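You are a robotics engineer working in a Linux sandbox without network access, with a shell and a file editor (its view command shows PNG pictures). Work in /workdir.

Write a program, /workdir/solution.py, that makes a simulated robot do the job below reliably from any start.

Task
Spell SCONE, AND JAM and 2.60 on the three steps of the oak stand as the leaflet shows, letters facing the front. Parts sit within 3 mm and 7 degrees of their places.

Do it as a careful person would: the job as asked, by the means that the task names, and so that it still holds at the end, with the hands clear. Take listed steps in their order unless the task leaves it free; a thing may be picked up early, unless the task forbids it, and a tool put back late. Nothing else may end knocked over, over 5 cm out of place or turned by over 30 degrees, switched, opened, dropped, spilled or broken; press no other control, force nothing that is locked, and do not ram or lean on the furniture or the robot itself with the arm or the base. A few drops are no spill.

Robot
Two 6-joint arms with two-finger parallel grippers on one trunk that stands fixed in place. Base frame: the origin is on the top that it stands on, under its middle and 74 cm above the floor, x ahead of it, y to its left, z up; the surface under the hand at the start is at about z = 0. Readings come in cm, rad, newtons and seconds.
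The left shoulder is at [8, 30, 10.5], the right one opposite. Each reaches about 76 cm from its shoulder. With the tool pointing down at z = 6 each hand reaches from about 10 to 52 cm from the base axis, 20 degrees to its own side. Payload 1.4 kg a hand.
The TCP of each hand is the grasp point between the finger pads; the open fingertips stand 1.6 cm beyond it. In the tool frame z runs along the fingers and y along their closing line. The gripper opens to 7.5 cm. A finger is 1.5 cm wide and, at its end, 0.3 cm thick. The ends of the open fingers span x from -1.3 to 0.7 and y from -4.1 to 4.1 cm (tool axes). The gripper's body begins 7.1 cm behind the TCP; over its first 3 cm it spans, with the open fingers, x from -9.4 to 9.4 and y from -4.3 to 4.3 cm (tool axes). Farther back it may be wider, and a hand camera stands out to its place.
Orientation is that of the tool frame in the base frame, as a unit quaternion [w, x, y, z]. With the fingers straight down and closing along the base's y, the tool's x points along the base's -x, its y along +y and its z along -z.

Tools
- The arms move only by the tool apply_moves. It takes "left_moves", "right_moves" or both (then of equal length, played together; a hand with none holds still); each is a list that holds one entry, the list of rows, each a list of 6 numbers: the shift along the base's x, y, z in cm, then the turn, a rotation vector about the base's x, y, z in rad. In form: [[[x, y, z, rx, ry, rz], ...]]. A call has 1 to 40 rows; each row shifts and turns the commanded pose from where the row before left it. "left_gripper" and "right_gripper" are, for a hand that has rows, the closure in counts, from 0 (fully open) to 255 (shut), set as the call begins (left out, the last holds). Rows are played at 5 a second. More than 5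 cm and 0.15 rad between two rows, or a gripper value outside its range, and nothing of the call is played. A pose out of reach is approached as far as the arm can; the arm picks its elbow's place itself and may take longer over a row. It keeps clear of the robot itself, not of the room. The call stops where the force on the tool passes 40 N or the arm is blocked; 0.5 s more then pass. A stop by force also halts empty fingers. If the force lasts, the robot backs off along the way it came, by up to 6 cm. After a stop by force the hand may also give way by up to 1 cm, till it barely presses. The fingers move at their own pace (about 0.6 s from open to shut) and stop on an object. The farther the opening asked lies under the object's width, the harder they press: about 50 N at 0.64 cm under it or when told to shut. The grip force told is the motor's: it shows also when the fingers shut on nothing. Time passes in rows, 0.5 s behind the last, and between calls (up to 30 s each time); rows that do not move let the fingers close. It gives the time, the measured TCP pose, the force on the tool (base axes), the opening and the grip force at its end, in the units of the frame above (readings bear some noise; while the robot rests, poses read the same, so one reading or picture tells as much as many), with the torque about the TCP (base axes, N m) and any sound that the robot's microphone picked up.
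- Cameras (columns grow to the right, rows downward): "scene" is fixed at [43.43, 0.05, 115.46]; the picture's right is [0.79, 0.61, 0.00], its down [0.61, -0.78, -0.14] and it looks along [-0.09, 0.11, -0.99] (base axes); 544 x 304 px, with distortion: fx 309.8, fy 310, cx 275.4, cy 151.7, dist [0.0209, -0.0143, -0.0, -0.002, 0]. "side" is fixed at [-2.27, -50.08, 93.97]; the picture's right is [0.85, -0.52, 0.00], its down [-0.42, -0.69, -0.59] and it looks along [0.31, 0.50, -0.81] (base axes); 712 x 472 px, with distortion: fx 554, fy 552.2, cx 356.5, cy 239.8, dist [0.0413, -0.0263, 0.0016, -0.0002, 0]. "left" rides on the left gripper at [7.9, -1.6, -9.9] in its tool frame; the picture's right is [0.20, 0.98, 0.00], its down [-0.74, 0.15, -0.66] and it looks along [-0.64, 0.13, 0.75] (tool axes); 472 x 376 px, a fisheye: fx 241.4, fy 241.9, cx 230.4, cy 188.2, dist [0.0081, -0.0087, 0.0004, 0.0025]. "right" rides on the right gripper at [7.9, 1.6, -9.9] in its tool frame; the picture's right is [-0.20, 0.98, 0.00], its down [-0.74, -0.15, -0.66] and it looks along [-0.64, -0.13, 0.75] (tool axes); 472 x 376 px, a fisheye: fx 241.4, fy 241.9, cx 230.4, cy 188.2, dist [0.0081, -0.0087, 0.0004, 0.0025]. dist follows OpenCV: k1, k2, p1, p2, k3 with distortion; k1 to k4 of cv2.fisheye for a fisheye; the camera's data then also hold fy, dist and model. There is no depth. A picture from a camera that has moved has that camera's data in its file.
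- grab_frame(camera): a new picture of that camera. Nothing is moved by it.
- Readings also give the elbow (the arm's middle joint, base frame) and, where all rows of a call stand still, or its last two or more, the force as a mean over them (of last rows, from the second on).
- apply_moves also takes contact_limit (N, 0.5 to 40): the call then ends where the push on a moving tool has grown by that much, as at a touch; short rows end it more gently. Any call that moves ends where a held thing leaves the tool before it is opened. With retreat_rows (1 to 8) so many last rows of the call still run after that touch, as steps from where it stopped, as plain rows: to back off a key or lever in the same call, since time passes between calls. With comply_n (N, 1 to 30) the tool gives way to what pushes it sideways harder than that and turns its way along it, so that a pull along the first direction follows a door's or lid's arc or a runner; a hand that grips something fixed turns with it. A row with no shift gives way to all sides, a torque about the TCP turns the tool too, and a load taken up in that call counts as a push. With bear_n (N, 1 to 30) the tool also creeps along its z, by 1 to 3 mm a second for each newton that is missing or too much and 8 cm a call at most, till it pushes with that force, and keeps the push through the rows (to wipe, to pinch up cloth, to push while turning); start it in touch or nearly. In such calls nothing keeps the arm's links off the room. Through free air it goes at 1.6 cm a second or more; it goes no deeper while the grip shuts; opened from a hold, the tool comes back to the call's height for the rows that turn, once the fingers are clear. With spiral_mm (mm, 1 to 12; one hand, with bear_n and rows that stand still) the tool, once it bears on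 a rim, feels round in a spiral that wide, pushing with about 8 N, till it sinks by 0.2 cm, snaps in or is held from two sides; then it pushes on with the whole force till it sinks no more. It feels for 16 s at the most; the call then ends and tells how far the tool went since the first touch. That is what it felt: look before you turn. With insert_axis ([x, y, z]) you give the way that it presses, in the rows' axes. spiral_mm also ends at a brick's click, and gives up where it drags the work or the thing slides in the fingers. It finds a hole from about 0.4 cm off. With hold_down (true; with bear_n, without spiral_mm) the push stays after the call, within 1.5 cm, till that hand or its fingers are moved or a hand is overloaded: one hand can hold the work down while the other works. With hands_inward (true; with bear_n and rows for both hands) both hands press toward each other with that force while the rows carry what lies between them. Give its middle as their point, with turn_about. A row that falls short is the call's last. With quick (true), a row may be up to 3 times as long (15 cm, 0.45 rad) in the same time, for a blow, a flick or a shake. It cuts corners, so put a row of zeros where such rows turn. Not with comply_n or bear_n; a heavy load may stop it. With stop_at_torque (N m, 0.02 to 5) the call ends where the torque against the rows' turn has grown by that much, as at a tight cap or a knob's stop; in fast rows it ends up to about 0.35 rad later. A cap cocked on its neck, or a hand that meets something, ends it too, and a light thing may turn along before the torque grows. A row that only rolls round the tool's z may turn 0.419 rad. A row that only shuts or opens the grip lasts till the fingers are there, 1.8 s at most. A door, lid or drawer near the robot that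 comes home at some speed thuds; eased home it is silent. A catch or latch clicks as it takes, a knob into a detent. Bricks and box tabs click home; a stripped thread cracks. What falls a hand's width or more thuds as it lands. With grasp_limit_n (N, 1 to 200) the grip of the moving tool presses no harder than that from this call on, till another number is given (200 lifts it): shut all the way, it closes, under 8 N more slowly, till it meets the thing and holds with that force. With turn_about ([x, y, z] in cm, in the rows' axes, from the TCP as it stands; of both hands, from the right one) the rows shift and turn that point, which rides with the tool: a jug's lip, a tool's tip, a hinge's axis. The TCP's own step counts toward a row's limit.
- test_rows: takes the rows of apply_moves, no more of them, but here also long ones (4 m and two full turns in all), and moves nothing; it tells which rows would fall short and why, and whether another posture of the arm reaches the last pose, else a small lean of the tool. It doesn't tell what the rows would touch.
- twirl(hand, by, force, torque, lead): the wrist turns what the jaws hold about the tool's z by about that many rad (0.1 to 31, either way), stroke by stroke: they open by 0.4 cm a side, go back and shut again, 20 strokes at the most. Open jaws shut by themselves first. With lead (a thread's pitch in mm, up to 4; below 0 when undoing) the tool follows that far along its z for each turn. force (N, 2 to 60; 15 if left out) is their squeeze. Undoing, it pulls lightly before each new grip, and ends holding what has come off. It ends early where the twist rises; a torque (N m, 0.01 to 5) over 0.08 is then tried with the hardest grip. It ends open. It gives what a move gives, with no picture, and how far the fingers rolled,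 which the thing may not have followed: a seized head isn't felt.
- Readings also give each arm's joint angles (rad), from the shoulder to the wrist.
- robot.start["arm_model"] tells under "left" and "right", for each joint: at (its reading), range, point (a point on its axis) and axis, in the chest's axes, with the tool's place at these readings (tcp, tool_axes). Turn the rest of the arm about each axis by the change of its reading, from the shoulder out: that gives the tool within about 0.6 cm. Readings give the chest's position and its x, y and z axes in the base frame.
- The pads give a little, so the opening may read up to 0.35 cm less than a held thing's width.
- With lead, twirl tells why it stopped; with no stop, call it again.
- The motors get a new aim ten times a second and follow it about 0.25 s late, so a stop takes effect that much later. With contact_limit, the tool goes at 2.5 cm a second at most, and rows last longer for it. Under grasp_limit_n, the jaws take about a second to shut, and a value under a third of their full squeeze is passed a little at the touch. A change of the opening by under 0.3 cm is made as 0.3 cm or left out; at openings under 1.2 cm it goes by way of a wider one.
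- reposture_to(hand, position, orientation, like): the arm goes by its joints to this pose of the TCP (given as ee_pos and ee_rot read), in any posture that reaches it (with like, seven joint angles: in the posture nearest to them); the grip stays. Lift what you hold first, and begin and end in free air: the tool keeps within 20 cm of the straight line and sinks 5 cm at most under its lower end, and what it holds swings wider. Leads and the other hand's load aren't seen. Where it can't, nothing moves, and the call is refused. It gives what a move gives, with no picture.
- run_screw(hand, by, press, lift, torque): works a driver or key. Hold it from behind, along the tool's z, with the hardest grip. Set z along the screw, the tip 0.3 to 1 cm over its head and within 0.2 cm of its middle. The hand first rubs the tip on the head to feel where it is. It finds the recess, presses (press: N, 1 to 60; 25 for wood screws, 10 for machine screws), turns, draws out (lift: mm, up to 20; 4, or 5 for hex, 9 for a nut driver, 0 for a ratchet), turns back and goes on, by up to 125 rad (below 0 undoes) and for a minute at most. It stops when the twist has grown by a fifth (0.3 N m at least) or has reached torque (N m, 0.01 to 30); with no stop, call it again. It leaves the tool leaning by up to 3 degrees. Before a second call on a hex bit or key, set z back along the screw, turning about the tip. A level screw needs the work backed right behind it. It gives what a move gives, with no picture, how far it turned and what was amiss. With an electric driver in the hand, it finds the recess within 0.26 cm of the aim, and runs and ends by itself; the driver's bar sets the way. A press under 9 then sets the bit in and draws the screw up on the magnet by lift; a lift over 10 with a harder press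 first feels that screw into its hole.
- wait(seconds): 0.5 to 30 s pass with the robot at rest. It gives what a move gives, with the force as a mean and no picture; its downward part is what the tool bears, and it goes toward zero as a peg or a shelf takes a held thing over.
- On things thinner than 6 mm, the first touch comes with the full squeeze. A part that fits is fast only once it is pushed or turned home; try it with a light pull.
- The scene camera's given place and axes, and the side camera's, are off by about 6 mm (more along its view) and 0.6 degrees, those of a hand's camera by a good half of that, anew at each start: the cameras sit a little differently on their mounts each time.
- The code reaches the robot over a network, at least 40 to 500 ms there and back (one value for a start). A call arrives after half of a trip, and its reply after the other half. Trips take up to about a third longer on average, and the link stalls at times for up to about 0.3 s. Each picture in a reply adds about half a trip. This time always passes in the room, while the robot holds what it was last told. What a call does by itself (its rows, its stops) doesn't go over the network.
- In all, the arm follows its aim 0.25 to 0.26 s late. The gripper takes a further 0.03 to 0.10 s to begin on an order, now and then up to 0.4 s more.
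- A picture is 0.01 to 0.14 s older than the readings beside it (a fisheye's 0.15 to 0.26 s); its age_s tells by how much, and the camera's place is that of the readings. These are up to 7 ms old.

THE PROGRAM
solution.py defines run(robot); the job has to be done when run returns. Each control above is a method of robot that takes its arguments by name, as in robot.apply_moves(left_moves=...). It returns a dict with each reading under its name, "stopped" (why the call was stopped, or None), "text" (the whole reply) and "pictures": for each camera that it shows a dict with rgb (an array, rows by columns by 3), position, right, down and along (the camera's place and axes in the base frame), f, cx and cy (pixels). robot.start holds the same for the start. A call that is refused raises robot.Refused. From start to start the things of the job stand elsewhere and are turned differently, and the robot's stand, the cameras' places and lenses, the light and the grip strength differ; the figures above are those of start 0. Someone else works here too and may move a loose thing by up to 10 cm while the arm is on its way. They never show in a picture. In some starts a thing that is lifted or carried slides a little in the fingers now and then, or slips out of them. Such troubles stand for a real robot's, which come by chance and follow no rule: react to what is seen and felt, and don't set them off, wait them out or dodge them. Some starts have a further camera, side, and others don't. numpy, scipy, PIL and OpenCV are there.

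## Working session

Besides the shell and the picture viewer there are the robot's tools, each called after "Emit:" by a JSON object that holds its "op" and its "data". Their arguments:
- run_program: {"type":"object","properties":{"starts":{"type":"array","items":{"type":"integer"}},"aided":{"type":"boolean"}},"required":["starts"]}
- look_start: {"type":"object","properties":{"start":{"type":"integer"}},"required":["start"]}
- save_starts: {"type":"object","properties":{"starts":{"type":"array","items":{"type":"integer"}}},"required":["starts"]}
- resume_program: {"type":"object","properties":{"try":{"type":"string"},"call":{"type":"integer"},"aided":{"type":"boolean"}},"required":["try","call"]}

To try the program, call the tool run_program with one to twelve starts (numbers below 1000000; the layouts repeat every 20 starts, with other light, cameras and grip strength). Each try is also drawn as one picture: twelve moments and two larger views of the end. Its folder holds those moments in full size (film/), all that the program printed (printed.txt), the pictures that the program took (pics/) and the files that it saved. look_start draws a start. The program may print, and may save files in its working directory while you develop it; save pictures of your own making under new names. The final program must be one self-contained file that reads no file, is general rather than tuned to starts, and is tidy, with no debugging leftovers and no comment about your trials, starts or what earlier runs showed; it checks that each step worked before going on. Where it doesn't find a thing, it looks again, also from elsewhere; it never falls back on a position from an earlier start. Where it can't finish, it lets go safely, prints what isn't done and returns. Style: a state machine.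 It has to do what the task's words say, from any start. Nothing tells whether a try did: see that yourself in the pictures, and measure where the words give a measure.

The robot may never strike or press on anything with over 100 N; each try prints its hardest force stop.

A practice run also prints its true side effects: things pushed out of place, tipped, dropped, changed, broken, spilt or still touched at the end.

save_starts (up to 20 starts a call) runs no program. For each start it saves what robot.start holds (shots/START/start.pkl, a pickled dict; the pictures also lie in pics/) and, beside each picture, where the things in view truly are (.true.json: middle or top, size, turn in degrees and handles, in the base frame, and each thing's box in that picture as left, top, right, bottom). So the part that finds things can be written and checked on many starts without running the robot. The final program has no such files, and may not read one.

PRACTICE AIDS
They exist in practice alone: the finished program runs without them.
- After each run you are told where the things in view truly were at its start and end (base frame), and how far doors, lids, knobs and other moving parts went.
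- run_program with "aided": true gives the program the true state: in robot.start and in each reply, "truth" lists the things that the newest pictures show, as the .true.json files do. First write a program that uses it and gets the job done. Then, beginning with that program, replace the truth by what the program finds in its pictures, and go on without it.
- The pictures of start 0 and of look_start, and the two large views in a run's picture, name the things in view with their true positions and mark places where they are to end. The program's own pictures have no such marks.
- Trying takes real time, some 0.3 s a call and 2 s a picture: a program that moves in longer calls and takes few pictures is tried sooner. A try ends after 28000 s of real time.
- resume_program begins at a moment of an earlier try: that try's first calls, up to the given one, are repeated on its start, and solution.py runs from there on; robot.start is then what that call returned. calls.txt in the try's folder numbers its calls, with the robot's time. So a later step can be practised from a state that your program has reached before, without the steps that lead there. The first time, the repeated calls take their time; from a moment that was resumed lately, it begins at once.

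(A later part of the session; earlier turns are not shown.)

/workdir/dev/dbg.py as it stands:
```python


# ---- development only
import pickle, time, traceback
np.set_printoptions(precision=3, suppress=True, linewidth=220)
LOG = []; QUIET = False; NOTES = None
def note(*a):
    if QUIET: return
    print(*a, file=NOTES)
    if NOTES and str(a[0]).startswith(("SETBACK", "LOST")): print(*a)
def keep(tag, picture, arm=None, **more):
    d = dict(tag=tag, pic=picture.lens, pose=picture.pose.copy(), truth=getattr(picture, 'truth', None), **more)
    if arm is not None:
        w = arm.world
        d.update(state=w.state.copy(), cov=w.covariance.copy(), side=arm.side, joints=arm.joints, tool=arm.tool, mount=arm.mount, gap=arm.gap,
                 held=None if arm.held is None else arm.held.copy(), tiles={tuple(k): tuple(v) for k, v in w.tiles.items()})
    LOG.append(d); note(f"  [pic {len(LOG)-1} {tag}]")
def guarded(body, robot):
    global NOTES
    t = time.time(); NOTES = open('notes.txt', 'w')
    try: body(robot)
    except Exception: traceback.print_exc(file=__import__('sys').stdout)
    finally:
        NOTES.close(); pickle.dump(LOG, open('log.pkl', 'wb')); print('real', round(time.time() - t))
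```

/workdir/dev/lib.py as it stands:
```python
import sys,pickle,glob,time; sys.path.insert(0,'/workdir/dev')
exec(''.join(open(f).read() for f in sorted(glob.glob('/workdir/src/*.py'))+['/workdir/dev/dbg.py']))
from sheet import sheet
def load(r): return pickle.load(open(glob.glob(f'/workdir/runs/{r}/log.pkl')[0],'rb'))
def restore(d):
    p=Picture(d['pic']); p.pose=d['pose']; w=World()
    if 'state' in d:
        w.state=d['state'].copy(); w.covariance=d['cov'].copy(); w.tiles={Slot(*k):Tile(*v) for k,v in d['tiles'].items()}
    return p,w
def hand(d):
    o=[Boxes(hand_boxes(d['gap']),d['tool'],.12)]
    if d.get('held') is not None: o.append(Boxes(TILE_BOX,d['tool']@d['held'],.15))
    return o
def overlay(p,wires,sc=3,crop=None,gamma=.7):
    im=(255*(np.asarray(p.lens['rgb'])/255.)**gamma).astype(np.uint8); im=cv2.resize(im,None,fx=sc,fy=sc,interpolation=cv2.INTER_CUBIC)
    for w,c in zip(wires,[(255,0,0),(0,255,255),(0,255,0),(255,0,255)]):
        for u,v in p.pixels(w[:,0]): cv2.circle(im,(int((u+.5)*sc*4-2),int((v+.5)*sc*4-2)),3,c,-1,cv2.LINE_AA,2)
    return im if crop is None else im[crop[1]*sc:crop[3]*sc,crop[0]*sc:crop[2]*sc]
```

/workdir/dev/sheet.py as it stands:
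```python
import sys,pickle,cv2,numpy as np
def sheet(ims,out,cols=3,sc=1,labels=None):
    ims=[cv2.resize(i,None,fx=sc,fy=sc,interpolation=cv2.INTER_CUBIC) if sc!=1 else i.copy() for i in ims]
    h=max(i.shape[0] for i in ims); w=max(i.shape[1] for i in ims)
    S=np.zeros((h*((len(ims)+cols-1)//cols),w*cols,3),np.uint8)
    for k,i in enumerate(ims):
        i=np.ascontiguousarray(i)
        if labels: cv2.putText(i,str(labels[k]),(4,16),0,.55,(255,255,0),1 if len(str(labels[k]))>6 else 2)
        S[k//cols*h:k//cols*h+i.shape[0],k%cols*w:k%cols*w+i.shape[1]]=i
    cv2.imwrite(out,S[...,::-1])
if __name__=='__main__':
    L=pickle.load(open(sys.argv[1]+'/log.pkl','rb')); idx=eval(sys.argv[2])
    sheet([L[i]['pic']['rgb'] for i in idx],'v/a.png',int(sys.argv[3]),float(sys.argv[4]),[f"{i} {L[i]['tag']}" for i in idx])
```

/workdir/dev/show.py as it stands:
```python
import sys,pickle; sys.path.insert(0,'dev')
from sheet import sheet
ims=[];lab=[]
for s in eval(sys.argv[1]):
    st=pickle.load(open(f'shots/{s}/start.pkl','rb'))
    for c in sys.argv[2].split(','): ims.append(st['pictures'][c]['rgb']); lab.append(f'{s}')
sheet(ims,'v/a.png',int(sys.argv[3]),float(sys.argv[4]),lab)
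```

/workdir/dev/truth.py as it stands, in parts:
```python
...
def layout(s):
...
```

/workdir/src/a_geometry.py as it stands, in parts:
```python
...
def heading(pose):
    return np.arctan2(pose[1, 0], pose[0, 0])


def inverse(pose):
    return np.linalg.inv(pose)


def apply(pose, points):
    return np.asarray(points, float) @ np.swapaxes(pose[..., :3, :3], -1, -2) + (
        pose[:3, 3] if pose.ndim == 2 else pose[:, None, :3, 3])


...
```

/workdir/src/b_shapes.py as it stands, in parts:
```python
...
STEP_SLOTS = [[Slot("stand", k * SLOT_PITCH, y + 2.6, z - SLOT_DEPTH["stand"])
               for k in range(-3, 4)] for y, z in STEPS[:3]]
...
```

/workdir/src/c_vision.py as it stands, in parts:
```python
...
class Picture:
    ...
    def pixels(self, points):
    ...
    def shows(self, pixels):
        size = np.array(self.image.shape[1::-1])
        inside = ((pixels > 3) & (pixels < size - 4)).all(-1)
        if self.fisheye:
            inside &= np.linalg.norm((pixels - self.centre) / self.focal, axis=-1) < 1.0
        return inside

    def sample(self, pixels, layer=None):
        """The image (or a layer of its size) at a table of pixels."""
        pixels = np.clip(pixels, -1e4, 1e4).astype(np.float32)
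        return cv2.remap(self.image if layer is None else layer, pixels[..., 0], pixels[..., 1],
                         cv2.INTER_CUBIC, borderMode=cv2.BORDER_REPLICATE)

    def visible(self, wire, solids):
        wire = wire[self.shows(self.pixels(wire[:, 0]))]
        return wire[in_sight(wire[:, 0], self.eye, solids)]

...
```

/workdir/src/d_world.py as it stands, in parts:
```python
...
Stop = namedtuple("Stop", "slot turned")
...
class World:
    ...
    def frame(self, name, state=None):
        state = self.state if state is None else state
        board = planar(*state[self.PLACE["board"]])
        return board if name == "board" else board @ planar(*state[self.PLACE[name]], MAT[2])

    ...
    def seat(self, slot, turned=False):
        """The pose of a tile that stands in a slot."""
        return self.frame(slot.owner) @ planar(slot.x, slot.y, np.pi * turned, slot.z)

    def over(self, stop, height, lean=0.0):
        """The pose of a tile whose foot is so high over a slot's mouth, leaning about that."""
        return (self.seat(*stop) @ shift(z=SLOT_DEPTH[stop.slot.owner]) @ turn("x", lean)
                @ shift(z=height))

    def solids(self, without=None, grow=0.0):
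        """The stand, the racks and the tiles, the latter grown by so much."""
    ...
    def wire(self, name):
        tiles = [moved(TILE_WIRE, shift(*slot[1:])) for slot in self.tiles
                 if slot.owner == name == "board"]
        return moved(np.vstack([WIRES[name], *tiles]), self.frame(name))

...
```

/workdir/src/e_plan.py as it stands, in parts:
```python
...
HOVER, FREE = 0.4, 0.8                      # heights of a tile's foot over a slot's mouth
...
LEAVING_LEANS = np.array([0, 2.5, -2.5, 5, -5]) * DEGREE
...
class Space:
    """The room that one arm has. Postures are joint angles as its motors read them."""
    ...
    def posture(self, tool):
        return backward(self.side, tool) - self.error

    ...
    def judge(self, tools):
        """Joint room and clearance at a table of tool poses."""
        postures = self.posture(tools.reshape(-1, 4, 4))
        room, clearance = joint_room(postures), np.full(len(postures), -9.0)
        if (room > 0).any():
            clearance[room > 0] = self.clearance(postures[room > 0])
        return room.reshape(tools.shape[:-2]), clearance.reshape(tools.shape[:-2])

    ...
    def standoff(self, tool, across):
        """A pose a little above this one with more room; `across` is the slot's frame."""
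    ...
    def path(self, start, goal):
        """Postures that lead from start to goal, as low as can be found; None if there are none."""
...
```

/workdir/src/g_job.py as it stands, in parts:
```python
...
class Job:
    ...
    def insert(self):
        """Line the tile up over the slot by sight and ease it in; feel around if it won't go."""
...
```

```bash
cd /workdir; export OMP_NUM_THREADS=1 OPENBLAS_NUM_THREADS=1; python3 - <<'E'
import sys; sys.path.insert(0,'dev')
from lib import *
L=load('012_start21'); print(L[12]['truth'][:3] if L[12]['truth'] else None)
E
grep -n "=====\|SHIFTED\|LOST\|SETBACK\|DOWN" runs/012_start21/notes.txt | cut -c1-170
```

```text
[{'name': 'oak letter stand', 'centre': [34.0, 0.0, 10.8], 'size': [29.0, 16.6, 19.6], 'yaw': -90.0, 'tilt': 0, 'foot_top_z': [1.0, 20.6]}, {'name': 'letter a tile', 'centre': [45.0, 35.2, 3.8], 'size': [3.2, 0.9, 5.6], 'yaw': -90.0, 'tilt': 0, 'foot_top_z': [1.0, 6.6]}, {'name': 'letter a tile', 'centre': [45.0, 29.0, 3.8], 'size': [3.2, 0.9, 5.6], 'yaw': -90.0, 'tilt': 0, 'foot_top_z': [1.0, 6.6]}]
36:===== S cost 2.19 side -1 grip [48] ('board', 35.2, 8.5, np.float64(1.0)) False -> ('stand', -7.6, 4.7, 8.799999999999999) False
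42:   tile n=95 near=51 far=59 [-0.002 -0.001 -0.002 -0.008 -0.047 -0.011] [ 0.043  0.006 -0.004 -0.207  0.043 -0.145] SHIFTED
64:   DOWN [-0.056 -0.116 -0.507] [0.2 1.6 0.2]
73:===== C cost 0.76 side 1 grip [17] ('board', -22.8, 8.5, np.float64(1.0)) False -> ('stand', -3.8, 4.7, 8.799999999999999) False
103:   DOWN [-0.129 -0.019 -0.498] [ 0.3 -0.7  0.4]
112:===== O cost 0.83 side -1 grip [45] ('board', 22.8, 8.5, np.float64(1.0)) False -> ('stand', 0.0, 4.7, 8.799999999999999) False
142:   DOWN [-0.013 -0.169 -0.654] [1.4 0.  0.2]
151:===== N cost 1.00 side 1 grip [19] ('board', -29.0, -8.5, np.float64(1.0)) False -> ('stand', 3.8, 4.7, 8.799999999999999) False
181:   DOWN [-0.125  0.014 -0.713] [ 1.5 -0.9  1.3]
190:===== E cost 1.58 side 1 grip [20] ('board', -29.0, 0.0, np.float64(1.0)) False -> ('stand', 7.6, 4.7, 8.799999999999999) False
196:   tile n=93 near=45 far=70 [ 0.003  0.001  0.011 -0.006 -0.024 -0.002] [ 0.038 -0.001 -0.005 -0.065 -0.986  0.557] SHIFTED
208:SETBACK the hand was stopped on its way: stopped in row 6 (left hand): the held thing left the tool; the commanded pose is now the measured one
212:LOST E [37.908 21.331 18.471]
216:===== A cost 0.00 side 1 grip [11] ('board', -35.2, 8.5, np.float64(1.0)) False -> ('stand', -11.399999999999999, -0.5, 5.0) False
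244:   DOWN [-0.195  0.047 -0.339] [ 0.6 -0.1  0.2]
253:===== N cost 0.02 side 1 grip [11] ('board', -22.8, -8.5, np.float64(1.0)) False -> ('stand', -7.6, -0.5, 5.0) False
281:   DOWN [-0.067  0.012 -0.466] [-0.4 -0.4  0.1]
290:===== D cost 0.03 side 1 grip [13] ('board', -35.2, 0.0, np.float64(1.0)) False -> ('stand', -3.8, -0.5, 5.0) False
308:SETBACK the hand was stopped on its way: stopped in row 17 (left hand): the held thing left the tool; the commanded pose is now the measured one
312:LOST D [33.065  2.71  16.216]
316:===== J cost 0.11 side 1 grip [15] ('board', -22.8, 0.0, np.float64(1.0)) False -> ('stand', 3.8, -0.5, 5.0) False
344:   DOWN [-0.138 -0.018 -0.692] [ 0.2 -0.3 -0.1]
353:===== A cost 0.25 side 1 grip [17] ('board', -29.0, 8.5, np.float64(1.0)) False -> ('stand', 7.6, -0.5, 5.0) False
386:   DOWN [-0.149 -0.029 -0.486] [ 0.5 -1.2  0.6]
395:===== M cost 0.42 side 1 grip [17] ('board', -35.2, -8.5, np.float64(1.0)) False -> ('stand', 11.399999999999999, -0.5, 5.0) False
423:   DOWN [-0.135 -0.091 -0.609] [ 0.3 -2.3  0.1]
430:   tile n=78 near=49 far=60 [ 0.003 -0.001 -0.009 -0.028  0.048  0.006] [-0.002  0.056  0.018  0.199  0.182 -0.385] SHIFTED
432:===== 2 cost 0.00 side -1 grip [39] ('board', 35.2, 0.0, np.float64(1.0)) False -> ('stand', -3.8, -5.700000000000001, 1.2000000000000002) False
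440:   tile n=98 near=47 far=57 [ 0.006 -0.001 -0.013  0.025  0.009 -0.017] [ 0.021  0.011  0.001  0.01  -0.927 -0.369] SHIFTED
467:   DOWN [0.421 0.046 0.344] [ 0.5 -0.1 27.4]
479:   DOWN [ 0.413 -0.012  0.19 ] [ 0.1  1.7 29.8]
491:   DOWN [ 0.315 -0.019  0.14 ] [-0.3  2.  35.2]
503:   DOWN [-0.138  0.035  0.147] [-0.4  1.3 37.7]
507:   tile n=85 near=27 far=43 [ 0.    -0.002  0.002  0.026  0.033  0.012] [ 0.001 -0.128  0.001  0.066  0.006  0.152] SHIFTED
510:   DOWN [-2.103  0.16  -0.298] [-0.2  1.1 24.1]
514:   tile n=56 near=8 far=22 [-0.    -0.    -0.    -0.001  0.001  0.005] [ 0.002 -0.474  0.    -0.028  0.004  0.337] SHIFTED
522:   DOWN [-0.837 -0.028  0.443] [-1.4 -3.5 17.2]
531:   tile n=87 near=32 far=41 [ 0.003  0.001 -0.004 -0.05   0.013  0.074] [ 0.003 -0.106  0.005 -0.189  0.025  0.361] SHIFTED
534:   DOWN [-0.753  0.04   0.72 ] [-3.5 -2.8 15.3]
538:   tile n=79 near=29 far=36 [ 0.001 -0.002  0.005  0.013  0.039  0.025] [-0.002 -0.073  0.003  0.264  0.    -0.045] SHIFTED
543:   tile n=82 near=34 far=42 [-0.     0.002  0.001 -0.012  0.004  0.013] [ 0.002 -0.005  0.003 -0.487  0.033  0.042] SHIFTED
546:   DOWN [-1.304  0.194  0.841] [-1.9 -1.9 12.5]
558:   DOWN [-0.727 -0.155  0.666] [-2.1 -2.9 16.4]
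562:   tile n=75 near=35 far=42 [ 0.001 -0.002  0.003 -0.007  0.021  0.043] [-0.001 -0.091  0.003 -0.141  0.01   0.003] SHIFTED
565:   DOWN [-1.071  0.289  0.839] [-1.  -2.6 15.8]
567:SETBACK the tile won't go into its slot
```

```bash
cd /workdir; export OMP_NUM_THREADS=1 OPENBLAS_NUM_THREADS=1; python3 - <<'E'
import sys; sys.path.insert(0,'dev')
from lib import *
ims=[];lab=[]
for r in ('012_start21','012_start26'):
    L=load(r)
    for i,d in enumerate(L):
        if d['tag']=='scene':
            ims.append(overlay(Picture(d['pic']),[],2,(110,20,430,304),.9)); lab.append(f'{r} {i}')
    last={}
    for d in L:
        for t in d['truth'] or []:
            if t['tilt']>10: last[t['name']]=t
    print(last)
sheet(ims,'v/a.png',3,1,lab)
E
sed -n 190,215p runs/012_start21/notes.txt | cut -c1-170
```

```text
{'letter e tile': {'name': 'letter e tile', 'centre': [39.4, 21.5, 2.6], 'size': [3.2, 0.9, 5.6], 'yaw': 4.0, 'tilt': 90, 'foot_top_z': [1.0, 4.2]}, 'letter d tile': {'name': 'letter d tile', 'centre': [29.0, 1.0, 4.0], 'size': [3.2, 0.9, 5.6], 'yaw': -179.0, 'tilt': 90, 'foot_top_z': [3.6, 4.5]}, 'figure two tile': {'name': 'figure two tile', 'centre': [28.2, 4.5, 6.3], 'size': [3.2, 0.9, 5.6], 'yaw': -89.0, 'tilt': 33, 'foot_top_z': [3.1, 9.5]}}
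{'letter n tile': {'name': 'letter n tile', 'centre': [12.6, 20.8, 0.4], 'size': [3.2, 0.9, 5.6], 'yaw': -143.0, 'tilt': 90, 'foot_top_z': [0.0, 0.9]}}
===== E cost 1.58 side 1 grip [20] ('board', -29.0, 0.0, np.float64(1.0)) False -> ('stand', 7.6, 4.7, 8.799999999999999) False
STATE take
   path 53
  > 19 rows t=163.5 gap=2.27 F=[-0.4  0.1  0.1] {'left_gripper': 176}  [36.943 30.025 10.756]
   board n=473 share=0.70 blur=5.9 [ 0.008  0.003 -0.002 -0.188  0.052 -0.123]
  [pic 28 board]
   tile n=93 near=45 far=70 [ 0.003  0.001  0.011 -0.006 -0.024 -0.002] [ 0.038 -0.001 -0.005 -0.065 -0.986  0.557] SHIFTED
  > 9 rows t=166.2 gap=2.27 F=[0.8 0.2 0.3]   [37.139 29.887  6.6  ]
   off [-0.    -0.004  0.003  0.038  0.014 -0.077]
  > 3 rows t=167.7 gap=0.77 F=[-0.3  1.2  1.3] {'left_gripper': 255}  [37.1   29.896  6.552]
   board n=411 share=0.65 blur=4.5 [ 0.003  0.004 -0.002 -0.011 -0.038 -0.063]
  [pic 29 board]
   held [ 0.     0.004  0.    -0.039  0.    -0.058]
  > 9 rows t=170.4 gap=0.77 F=[ 0.7  0.9 -0.7]   [37.179 29.964 10.645]
STATE carry
   lean 0.08726646259971647
   path 24
  > 22 rows t=173.1 gap=0.0 F=[1.3 0.  0.4]  stopped in row 6 (left hand): the held thing left the tool; the commanded pose is now the measured one [37.908 21.331 18.471]
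SETBACK the hand was stopped on its way: stopped in row 6 (left hand): the held thing left the tool; the commanded pose is now the measured one
  [pic 30 left]
  [pic 31 right]
  [pic 32 scene]
LOST E [37.908 21.331 18.471]
   eased 0.045
  > 7 rows t=175.7 gap=0.0 F=[-0.6  0.5  0.7]   [37.856 21.393 21.3  ]
STATE choose
```

View /workdir/v/a.png

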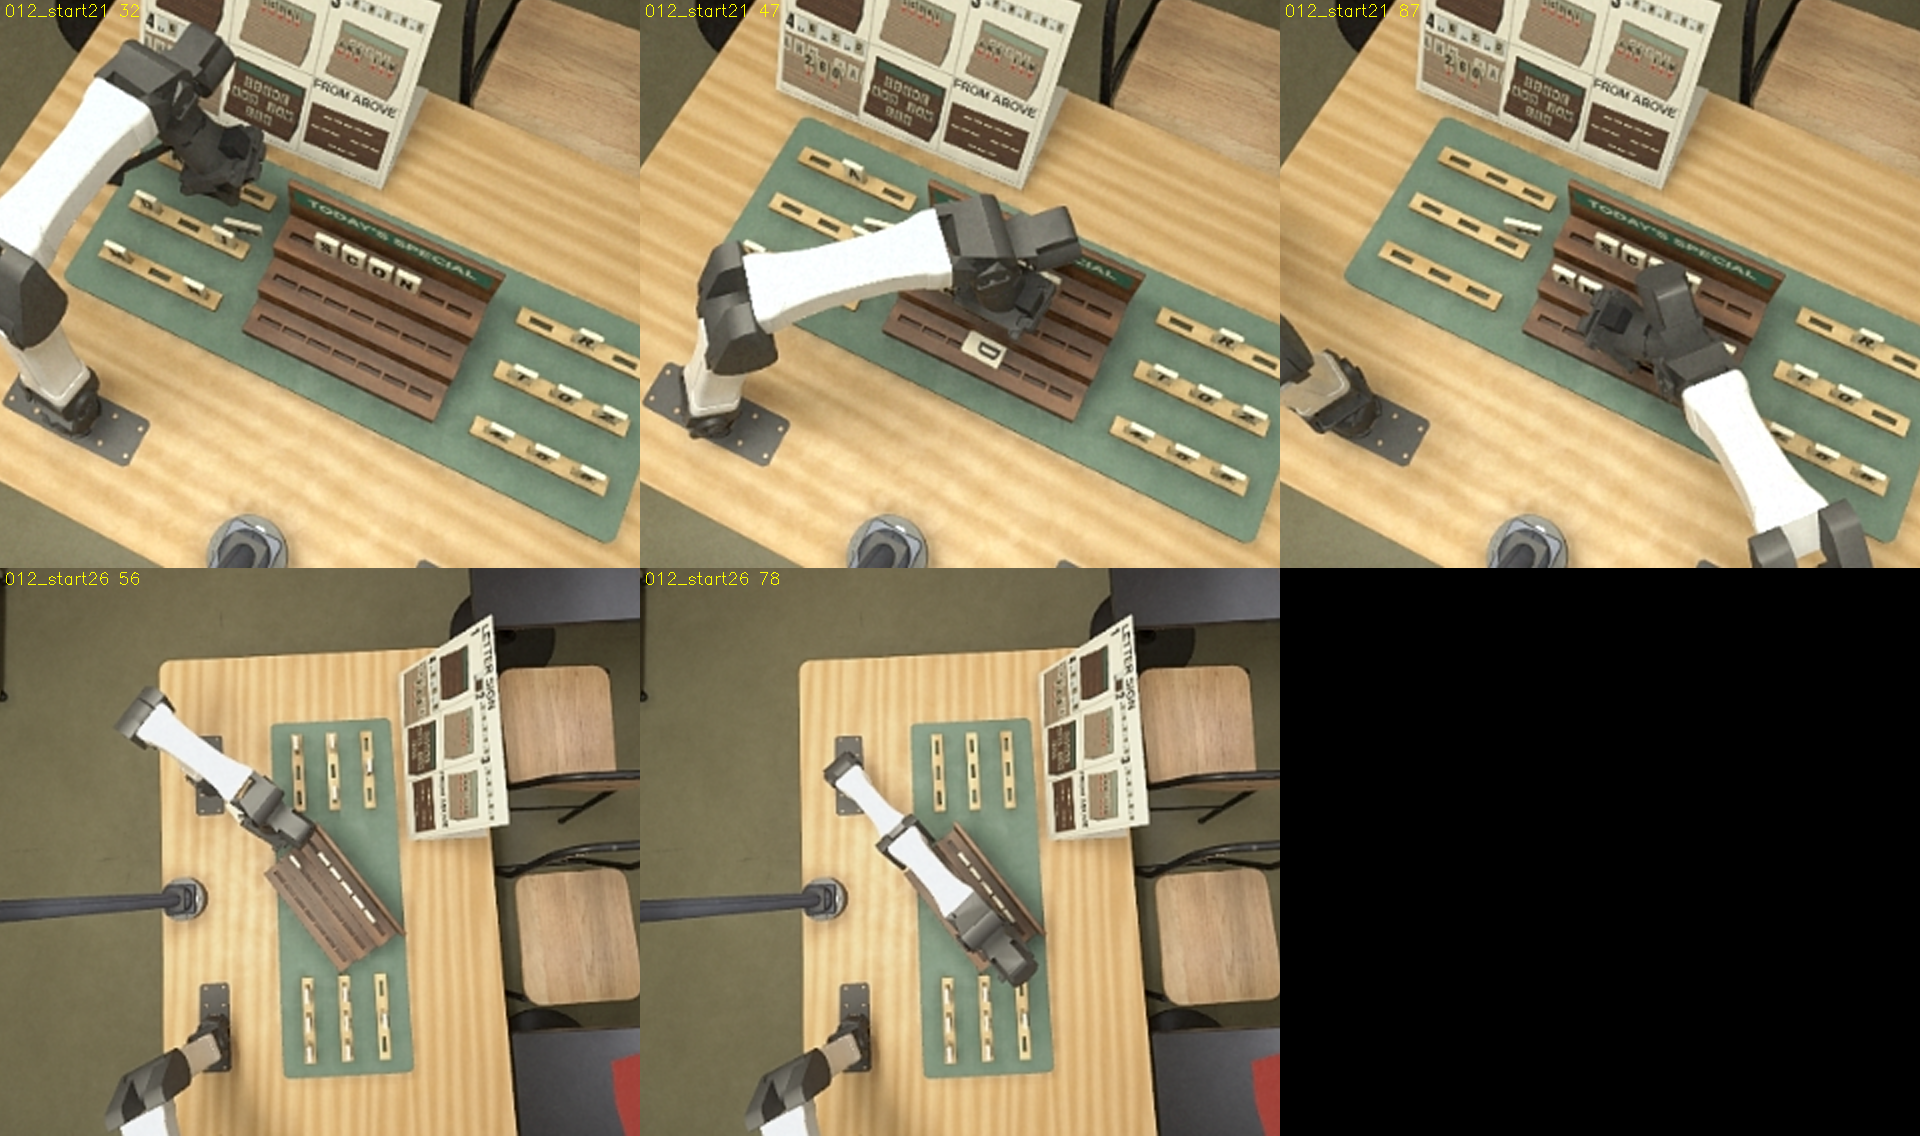

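```bash
cd /workdir; export OMP_NUM_THREADS=1 OPENBLAS_NUM_THREADS=1; python3 - <<'E'
import sys; sys.path.insert(0,'dev')
from lib import *
ims=[];lab=[]
for r,i in (('012_start31',12),('012_start31',13),('012_start26',75)):
    d=load(r)[i]; p,w=restore(d)
    ws=[p.visible(w.wire(n),w.solids()+hand(d)) for n in('board','stand')]
    ims.append(overlay(p,ws,2)); lab.append(f'{r} {i}')
    print(len(ws[1]), apply(inverse(w.frame('stand')),p.eye))
sheet(ims,'v/a.png',3,.67,lab)
E
python3 - <<'E'
import sys; sys.path.insert(0,'dev')
from lib import *
d=load('012_start20')[61]; p,w=restore(d)
goal=Stop(STEP_SLOTS[1][6],False); sp=Space(w,1,d['gap'],d['held'])
for lean in LEAVING_LEANS:
    T=w.over(goal,FREE,lean)@inverse(d['held']); so=sp.standoff(T,w.seat(*goal))
    print(lean,sp.posture(T),sp.judge(np.array([T,so])),sp.posture(so))
print(d['joints'])
E
grep "=====" runs/012_start20/notes.txt | tail -1
```

```text
172 [ 5.437  2.202 20.058]
0 [nan nan nan]
128 [-0.039 -1.6   18.664]
0.0 [1.085 0.504 1.149 1.458 1.781 1.201] (array([0.078, 0.141]), array([0.6  , 1.366])) [1.122 0.388 1.235 1.395 1.787 1.238]
0.04363323129985824 [1.076 0.445 1.238 1.386 1.766 1.193] (array([0.15 , 0.111]), array([0.6  , 1.689])) [1.113 0.432 1.217 1.425 1.769 1.23 ]
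-0.04363323129985824 [1.093 0.566 1.053 1.535 1.796 1.209] (array([0.001, 0.122]), array([0.6  , 1.673])) [1.13  0.436 1.211 1.414 1.8   1.245]
0.08726646259971647 [1.067 0.39  1.321 1.316 1.749 1.186] (array([0.22 , 0.181]), array([0.6  , 1.015])) [1.104 0.375 1.302 1.355 1.755 1.223]
-0.08726646259971647 [1.101 0.634 0.946 1.616 1.811 1.217] (array([-0.08 ,  0.207]), array([-9.   ,  1.163])) [1.138 0.382 1.292 1.329 1.817 1.254]
[-0.283 -0.103  2.178  1.05   1.776  1.249]
===== M cost 0.13 side 1 grip [41] ('board', -35.2, -8.5, np.float64(1.0)) False -> ('stand', 11.399999999999999, -0.5, 5.0) False
```

View /workdir/v/a.png

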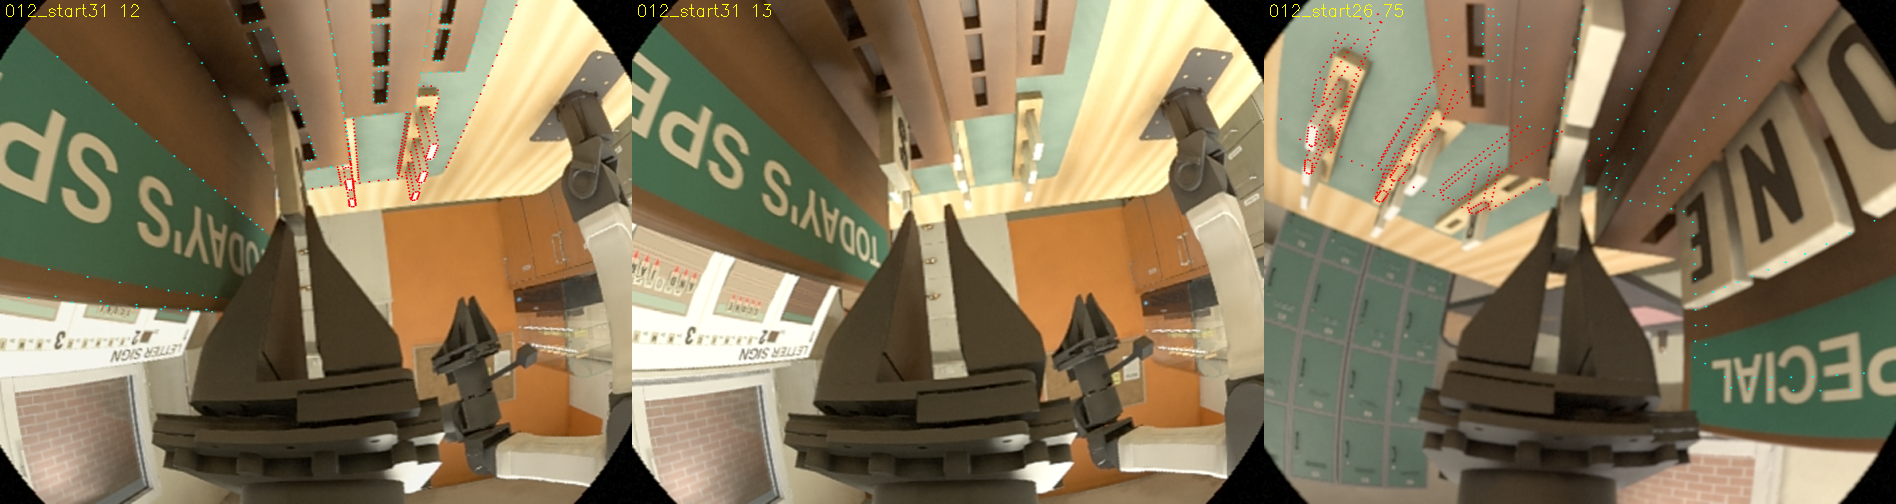

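```bash
cd /workdir; export OMP_NUM_THREADS=1 OPENBLAS_NUM_THREADS=1; python3 - <<'E'
import sys; sys.path.insert(0,'dev')
from lib import *
L=load('012_start26')
for i in (70,71,72,73,74,75): d=L[i]; print(i,d['joints'],d['state'][:6],d['state'][12:18],d['state'][24:])
for i in (75,76): print(L[i]['pic']['position'],L[i]['pic']['along'],L[i]['pic']['right'],L[i]['pic'].get('age_s'))
ims=[overlay(Picture(L[i]['pic']),[],1) for i in (75,76)]
sheet(ims,'v/a.png',2,1,['75','76'])
L=load('012_start31'); print(L[12]['joints'],L[13]['joints'])
E
tail -4 runs/012_start26/calls.txt | cut -c1-400;  tail -6 runs/012_start31/calls.txt | cut -c1-300
```

```text
70 [ 0.897  0.76   0.671  1.187  1.545 -0.001] [-0.033  0.005  0.005  0.07   0.006 -0.051] [-0.002  0.002  0.004 -0.    -0.    -0.009] [36.077  1.189 -1.531  2.025 -2.481  0.622]
71 [0.894 0.79  0.682 1.236 1.548 0.017] [-0.033  0.005  0.004  0.07   0.005 -0.051] [-0.002  0.001  0.004 -0.001 -0.001 -0.008] [36.078  1.184 -1.531  2.026 -2.481  0.622]
72 [0.895 0.756 0.613 1.339 1.557 0.015] [-0.033  0.005  0.004  0.07   0.005 -0.051] [-0.002  0.001  0.006 -0.001 -0.    -0.006] [36.083  1.174 -1.531  2.027 -2.48   0.622]
73 [-0.392 -0.102  1.969  1.402  1.188 -1.934] [-0.033  0.004  0.005  0.069  0.005 -0.051] [ 0.001 -0.003  0.005 -0.008 -0.005  0.001] [36.077  1.192 -1.531  2.028 -2.479  0.622]
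74 [-0.395 -0.062  2.137  1.213  1.182 -1.942] [-0.033  0.004  0.006  0.069  0.005 -0.051] [ 0.004 -0.002  0.004 -0.009 -0.005  0.004] [36.071  1.198 -1.531  2.028 -2.478  0.622]
75 [0.893 0.931 0.387 1.218 1.556 0.004] [-0.033  0.004  0.006  0.069  0.005 -0.051] [ 0. -0.  0. -0. -0.  0.] [36.071  1.198 -1.531  2.028 -2.478  0.622]
[31.79 -4.89 19.73] [ 0.698 -0.669 -0.256] [ 0.661  0.739 -0.129] 0.2
[31.82 -4.87 19.75] [ 0.699 -0.668 -0.255] [ 0.661  0.74  -0.129] 0.209
[ 0.866  0.886  0.378  1.304  1.238 -0.55 ] [ 0.876    nan    nan    nan  1.234 -0.554]
201 506.7 s grab_frame
202 507.1 s grab_frame
203 507.3 s grab_frame
204 507.5 s grab_frame
25 55.0 s apply_moves
26 58.4 s apply_moves
27 58.6 s grab_frame
28 59.0 s grab_frame
29 59.4 s grab_frame
30 59.7 s grab_frame
```

View /workdir/v/a.png

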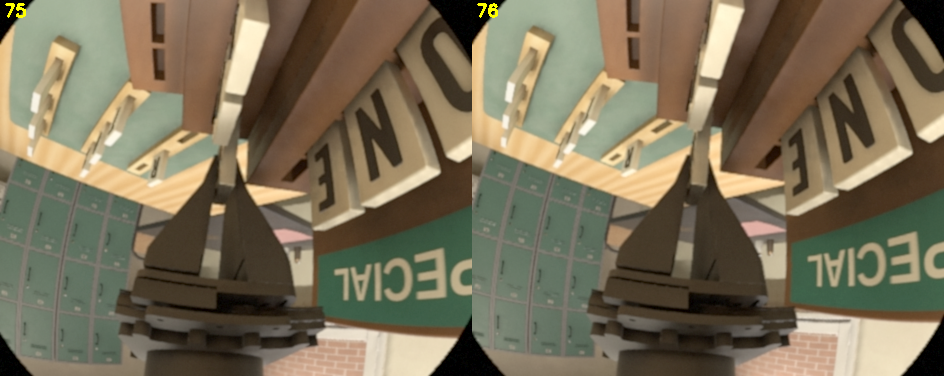

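```bash
cd /workdir; export OMP_NUM_THREADS=1 OPENBLAS_NUM_THREADS=1; cat dev/truth.py; python3 - <<'E'
import sys,json; sys.path.insert(0,'dev')
from lib import *
from truth import layout
names=set()
for s in range(20):
    S,B=layout(s); T={}
    for f in glob.glob(f'shots/{s}/pics/*.true.json'):
        j=json.load(open(f)); j=j if isinstance(j,list) else j.get('things',j)
        for t in j:
            names.add(t['name'])
            if 'tile' not in t['name'] and 'oak' not in t['name']: T[t['name']]=t
    print(s,B[:2,3],round(np.degrees(heading(B))),[(n,apply(inverse(B),t['centre']).round(1).tolist(),t['size'],t['yaw'],t['tilt']) for n,t in T.items()])
print(names)
E
python3 dev/show.py "[0,3,4,7,9,10,15,17]" scene 4 0.9
```

```text
import json,glob,numpy as np
from base import *
def layout(s):
    th={}
    for f in glob.glob(f'shots/{s}/pics/*.true.json'):
        for t in json.load(open(f))['things']: th[(t['name'],tuple(t['centre']))]=t
    st=[t for t in th.values() if 'stand' in t['name']][0]
    g=lambda n:np.array([t['centre'] for t in th.values() if t['name']==n][0])
    c,j,m,six,two=g('letter c tile'),g('letter j tile'),g('letter m tile'),g('figure six tile'),g('figure two tile')
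    d=six-m; yaw=np.arctan2(d[1],d[0]); R=rz(yaw); o=(m+six)/2+R@[0,8.5,0]; o[2]=0
    return pose(rz(np.radians(st['yaw'])),[*st['centre'][:2],1]),pose(R,o)
0 [36.65   0.888] -90 []
1 [36.5  0. ] -90 []
2 [36.149  1.241] -91 []
3 [31.5 -5. ] -90 []
4 [35.648  4.795] -91 []
5 [36.5  0. ] -90 []
6 [36.5  0. ] -90 []
7 [36.5  0. ] -90 []
8 [36.5  0. ] -90 []
9 [31.5 10. ] -90 []
10 [36.5 10. ] -90 []
11 [35.849  6.043] -91 []
12 [36.45   0.788] -90 []
13 [36.5  0. ] -90 []
14 [36.15   0.812] -90 []
15 [36.5 -5. ] -90 []
16 [35.497  4.583] -91 []
17 [36.35  -4.664] -90 []
18 [35.093  0.012] -92 []
19 [36.05  0.34] -90 []
{'letter d tile', 'letter n tile', 'letter a tile', 'letter r tile', 'letter e tile', 'letter c tile', 'letter m tile', 'letter s tile', 'figure two tile', 'letter t tile', 'figure six tile', 'figure nought tile', 'oak letter stand', 'letter o tile', 'letter j tile'}
```

View /workdir/v/a.png

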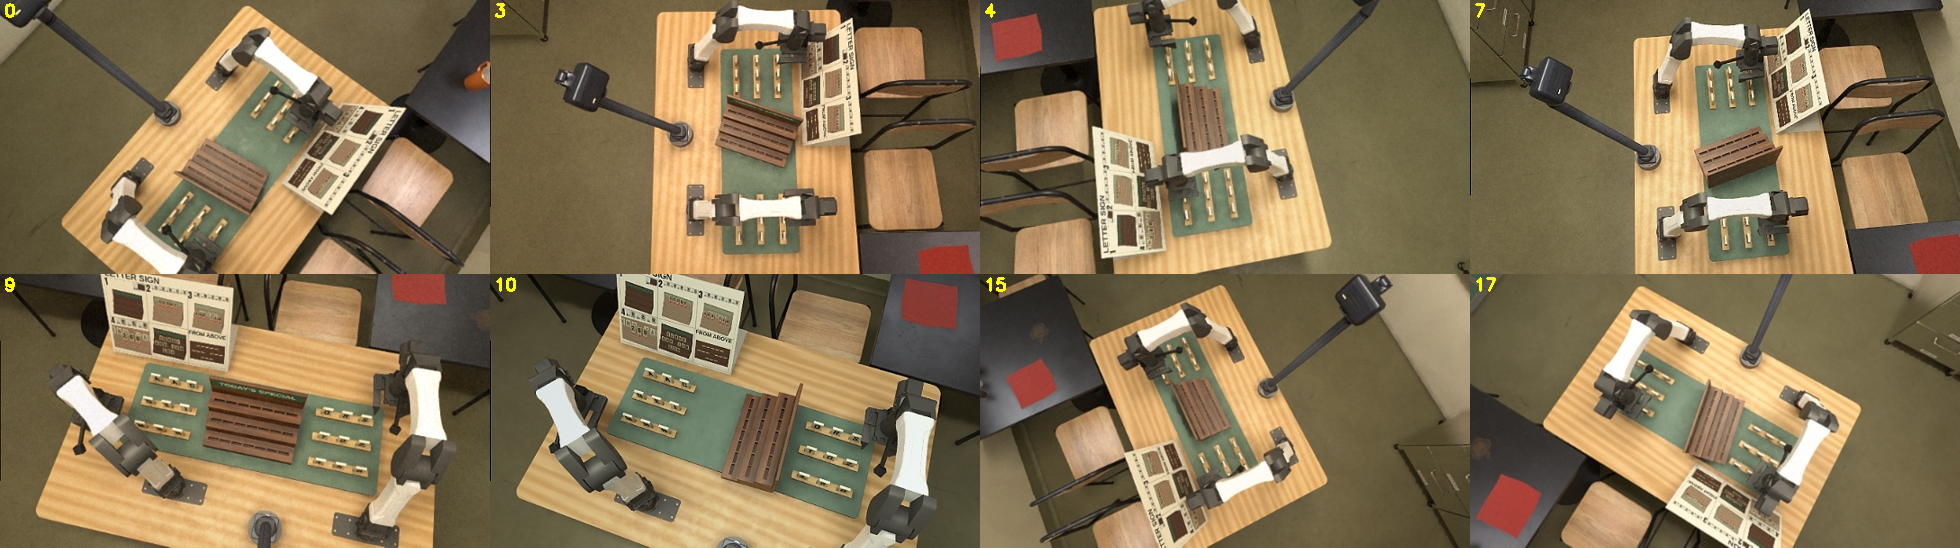

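```bash
cd /workdir; export OMP_NUM_THREADS=1 OPENBLAS_NUM_THREADS=1; python3 - <<'E'
import sys,json; sys.path.insert(0,'dev')
from lib import *
from truth import layout
ims=[]
for s in range(20):
    S,B=layout(s); p=Picture(pickle.load(open(f'shots/{s}/start.pkl','rb'))['pictures']['scene'])
    X,Y=np.meshgrid(np.arange(-65,65,.3),np.arange(45,-45,-.3)); pts=apply(B,np.stack([X,Y,0*X],-1).reshape(-1,3)); px=p.pixels(pts).reshape(*X.shape,2)
    im=(p.sample(px)*p.shows(px)[...,None]).clip(0,255).astype(np.uint8)
    for x in range(-60,61,10): im[::4,int((x+65)/.3)]=(255,0,0) if x else (0,0,255)
    for y in range(-40,41,10): im[int((45-y)/.3),::4]=(255,0,0) if y else (0,0,255)
    ims.append(im)
sheet(ims,'v/a.png',5,.9,[str(s) for s in range(20)])
E
```

```text
(no output)
```

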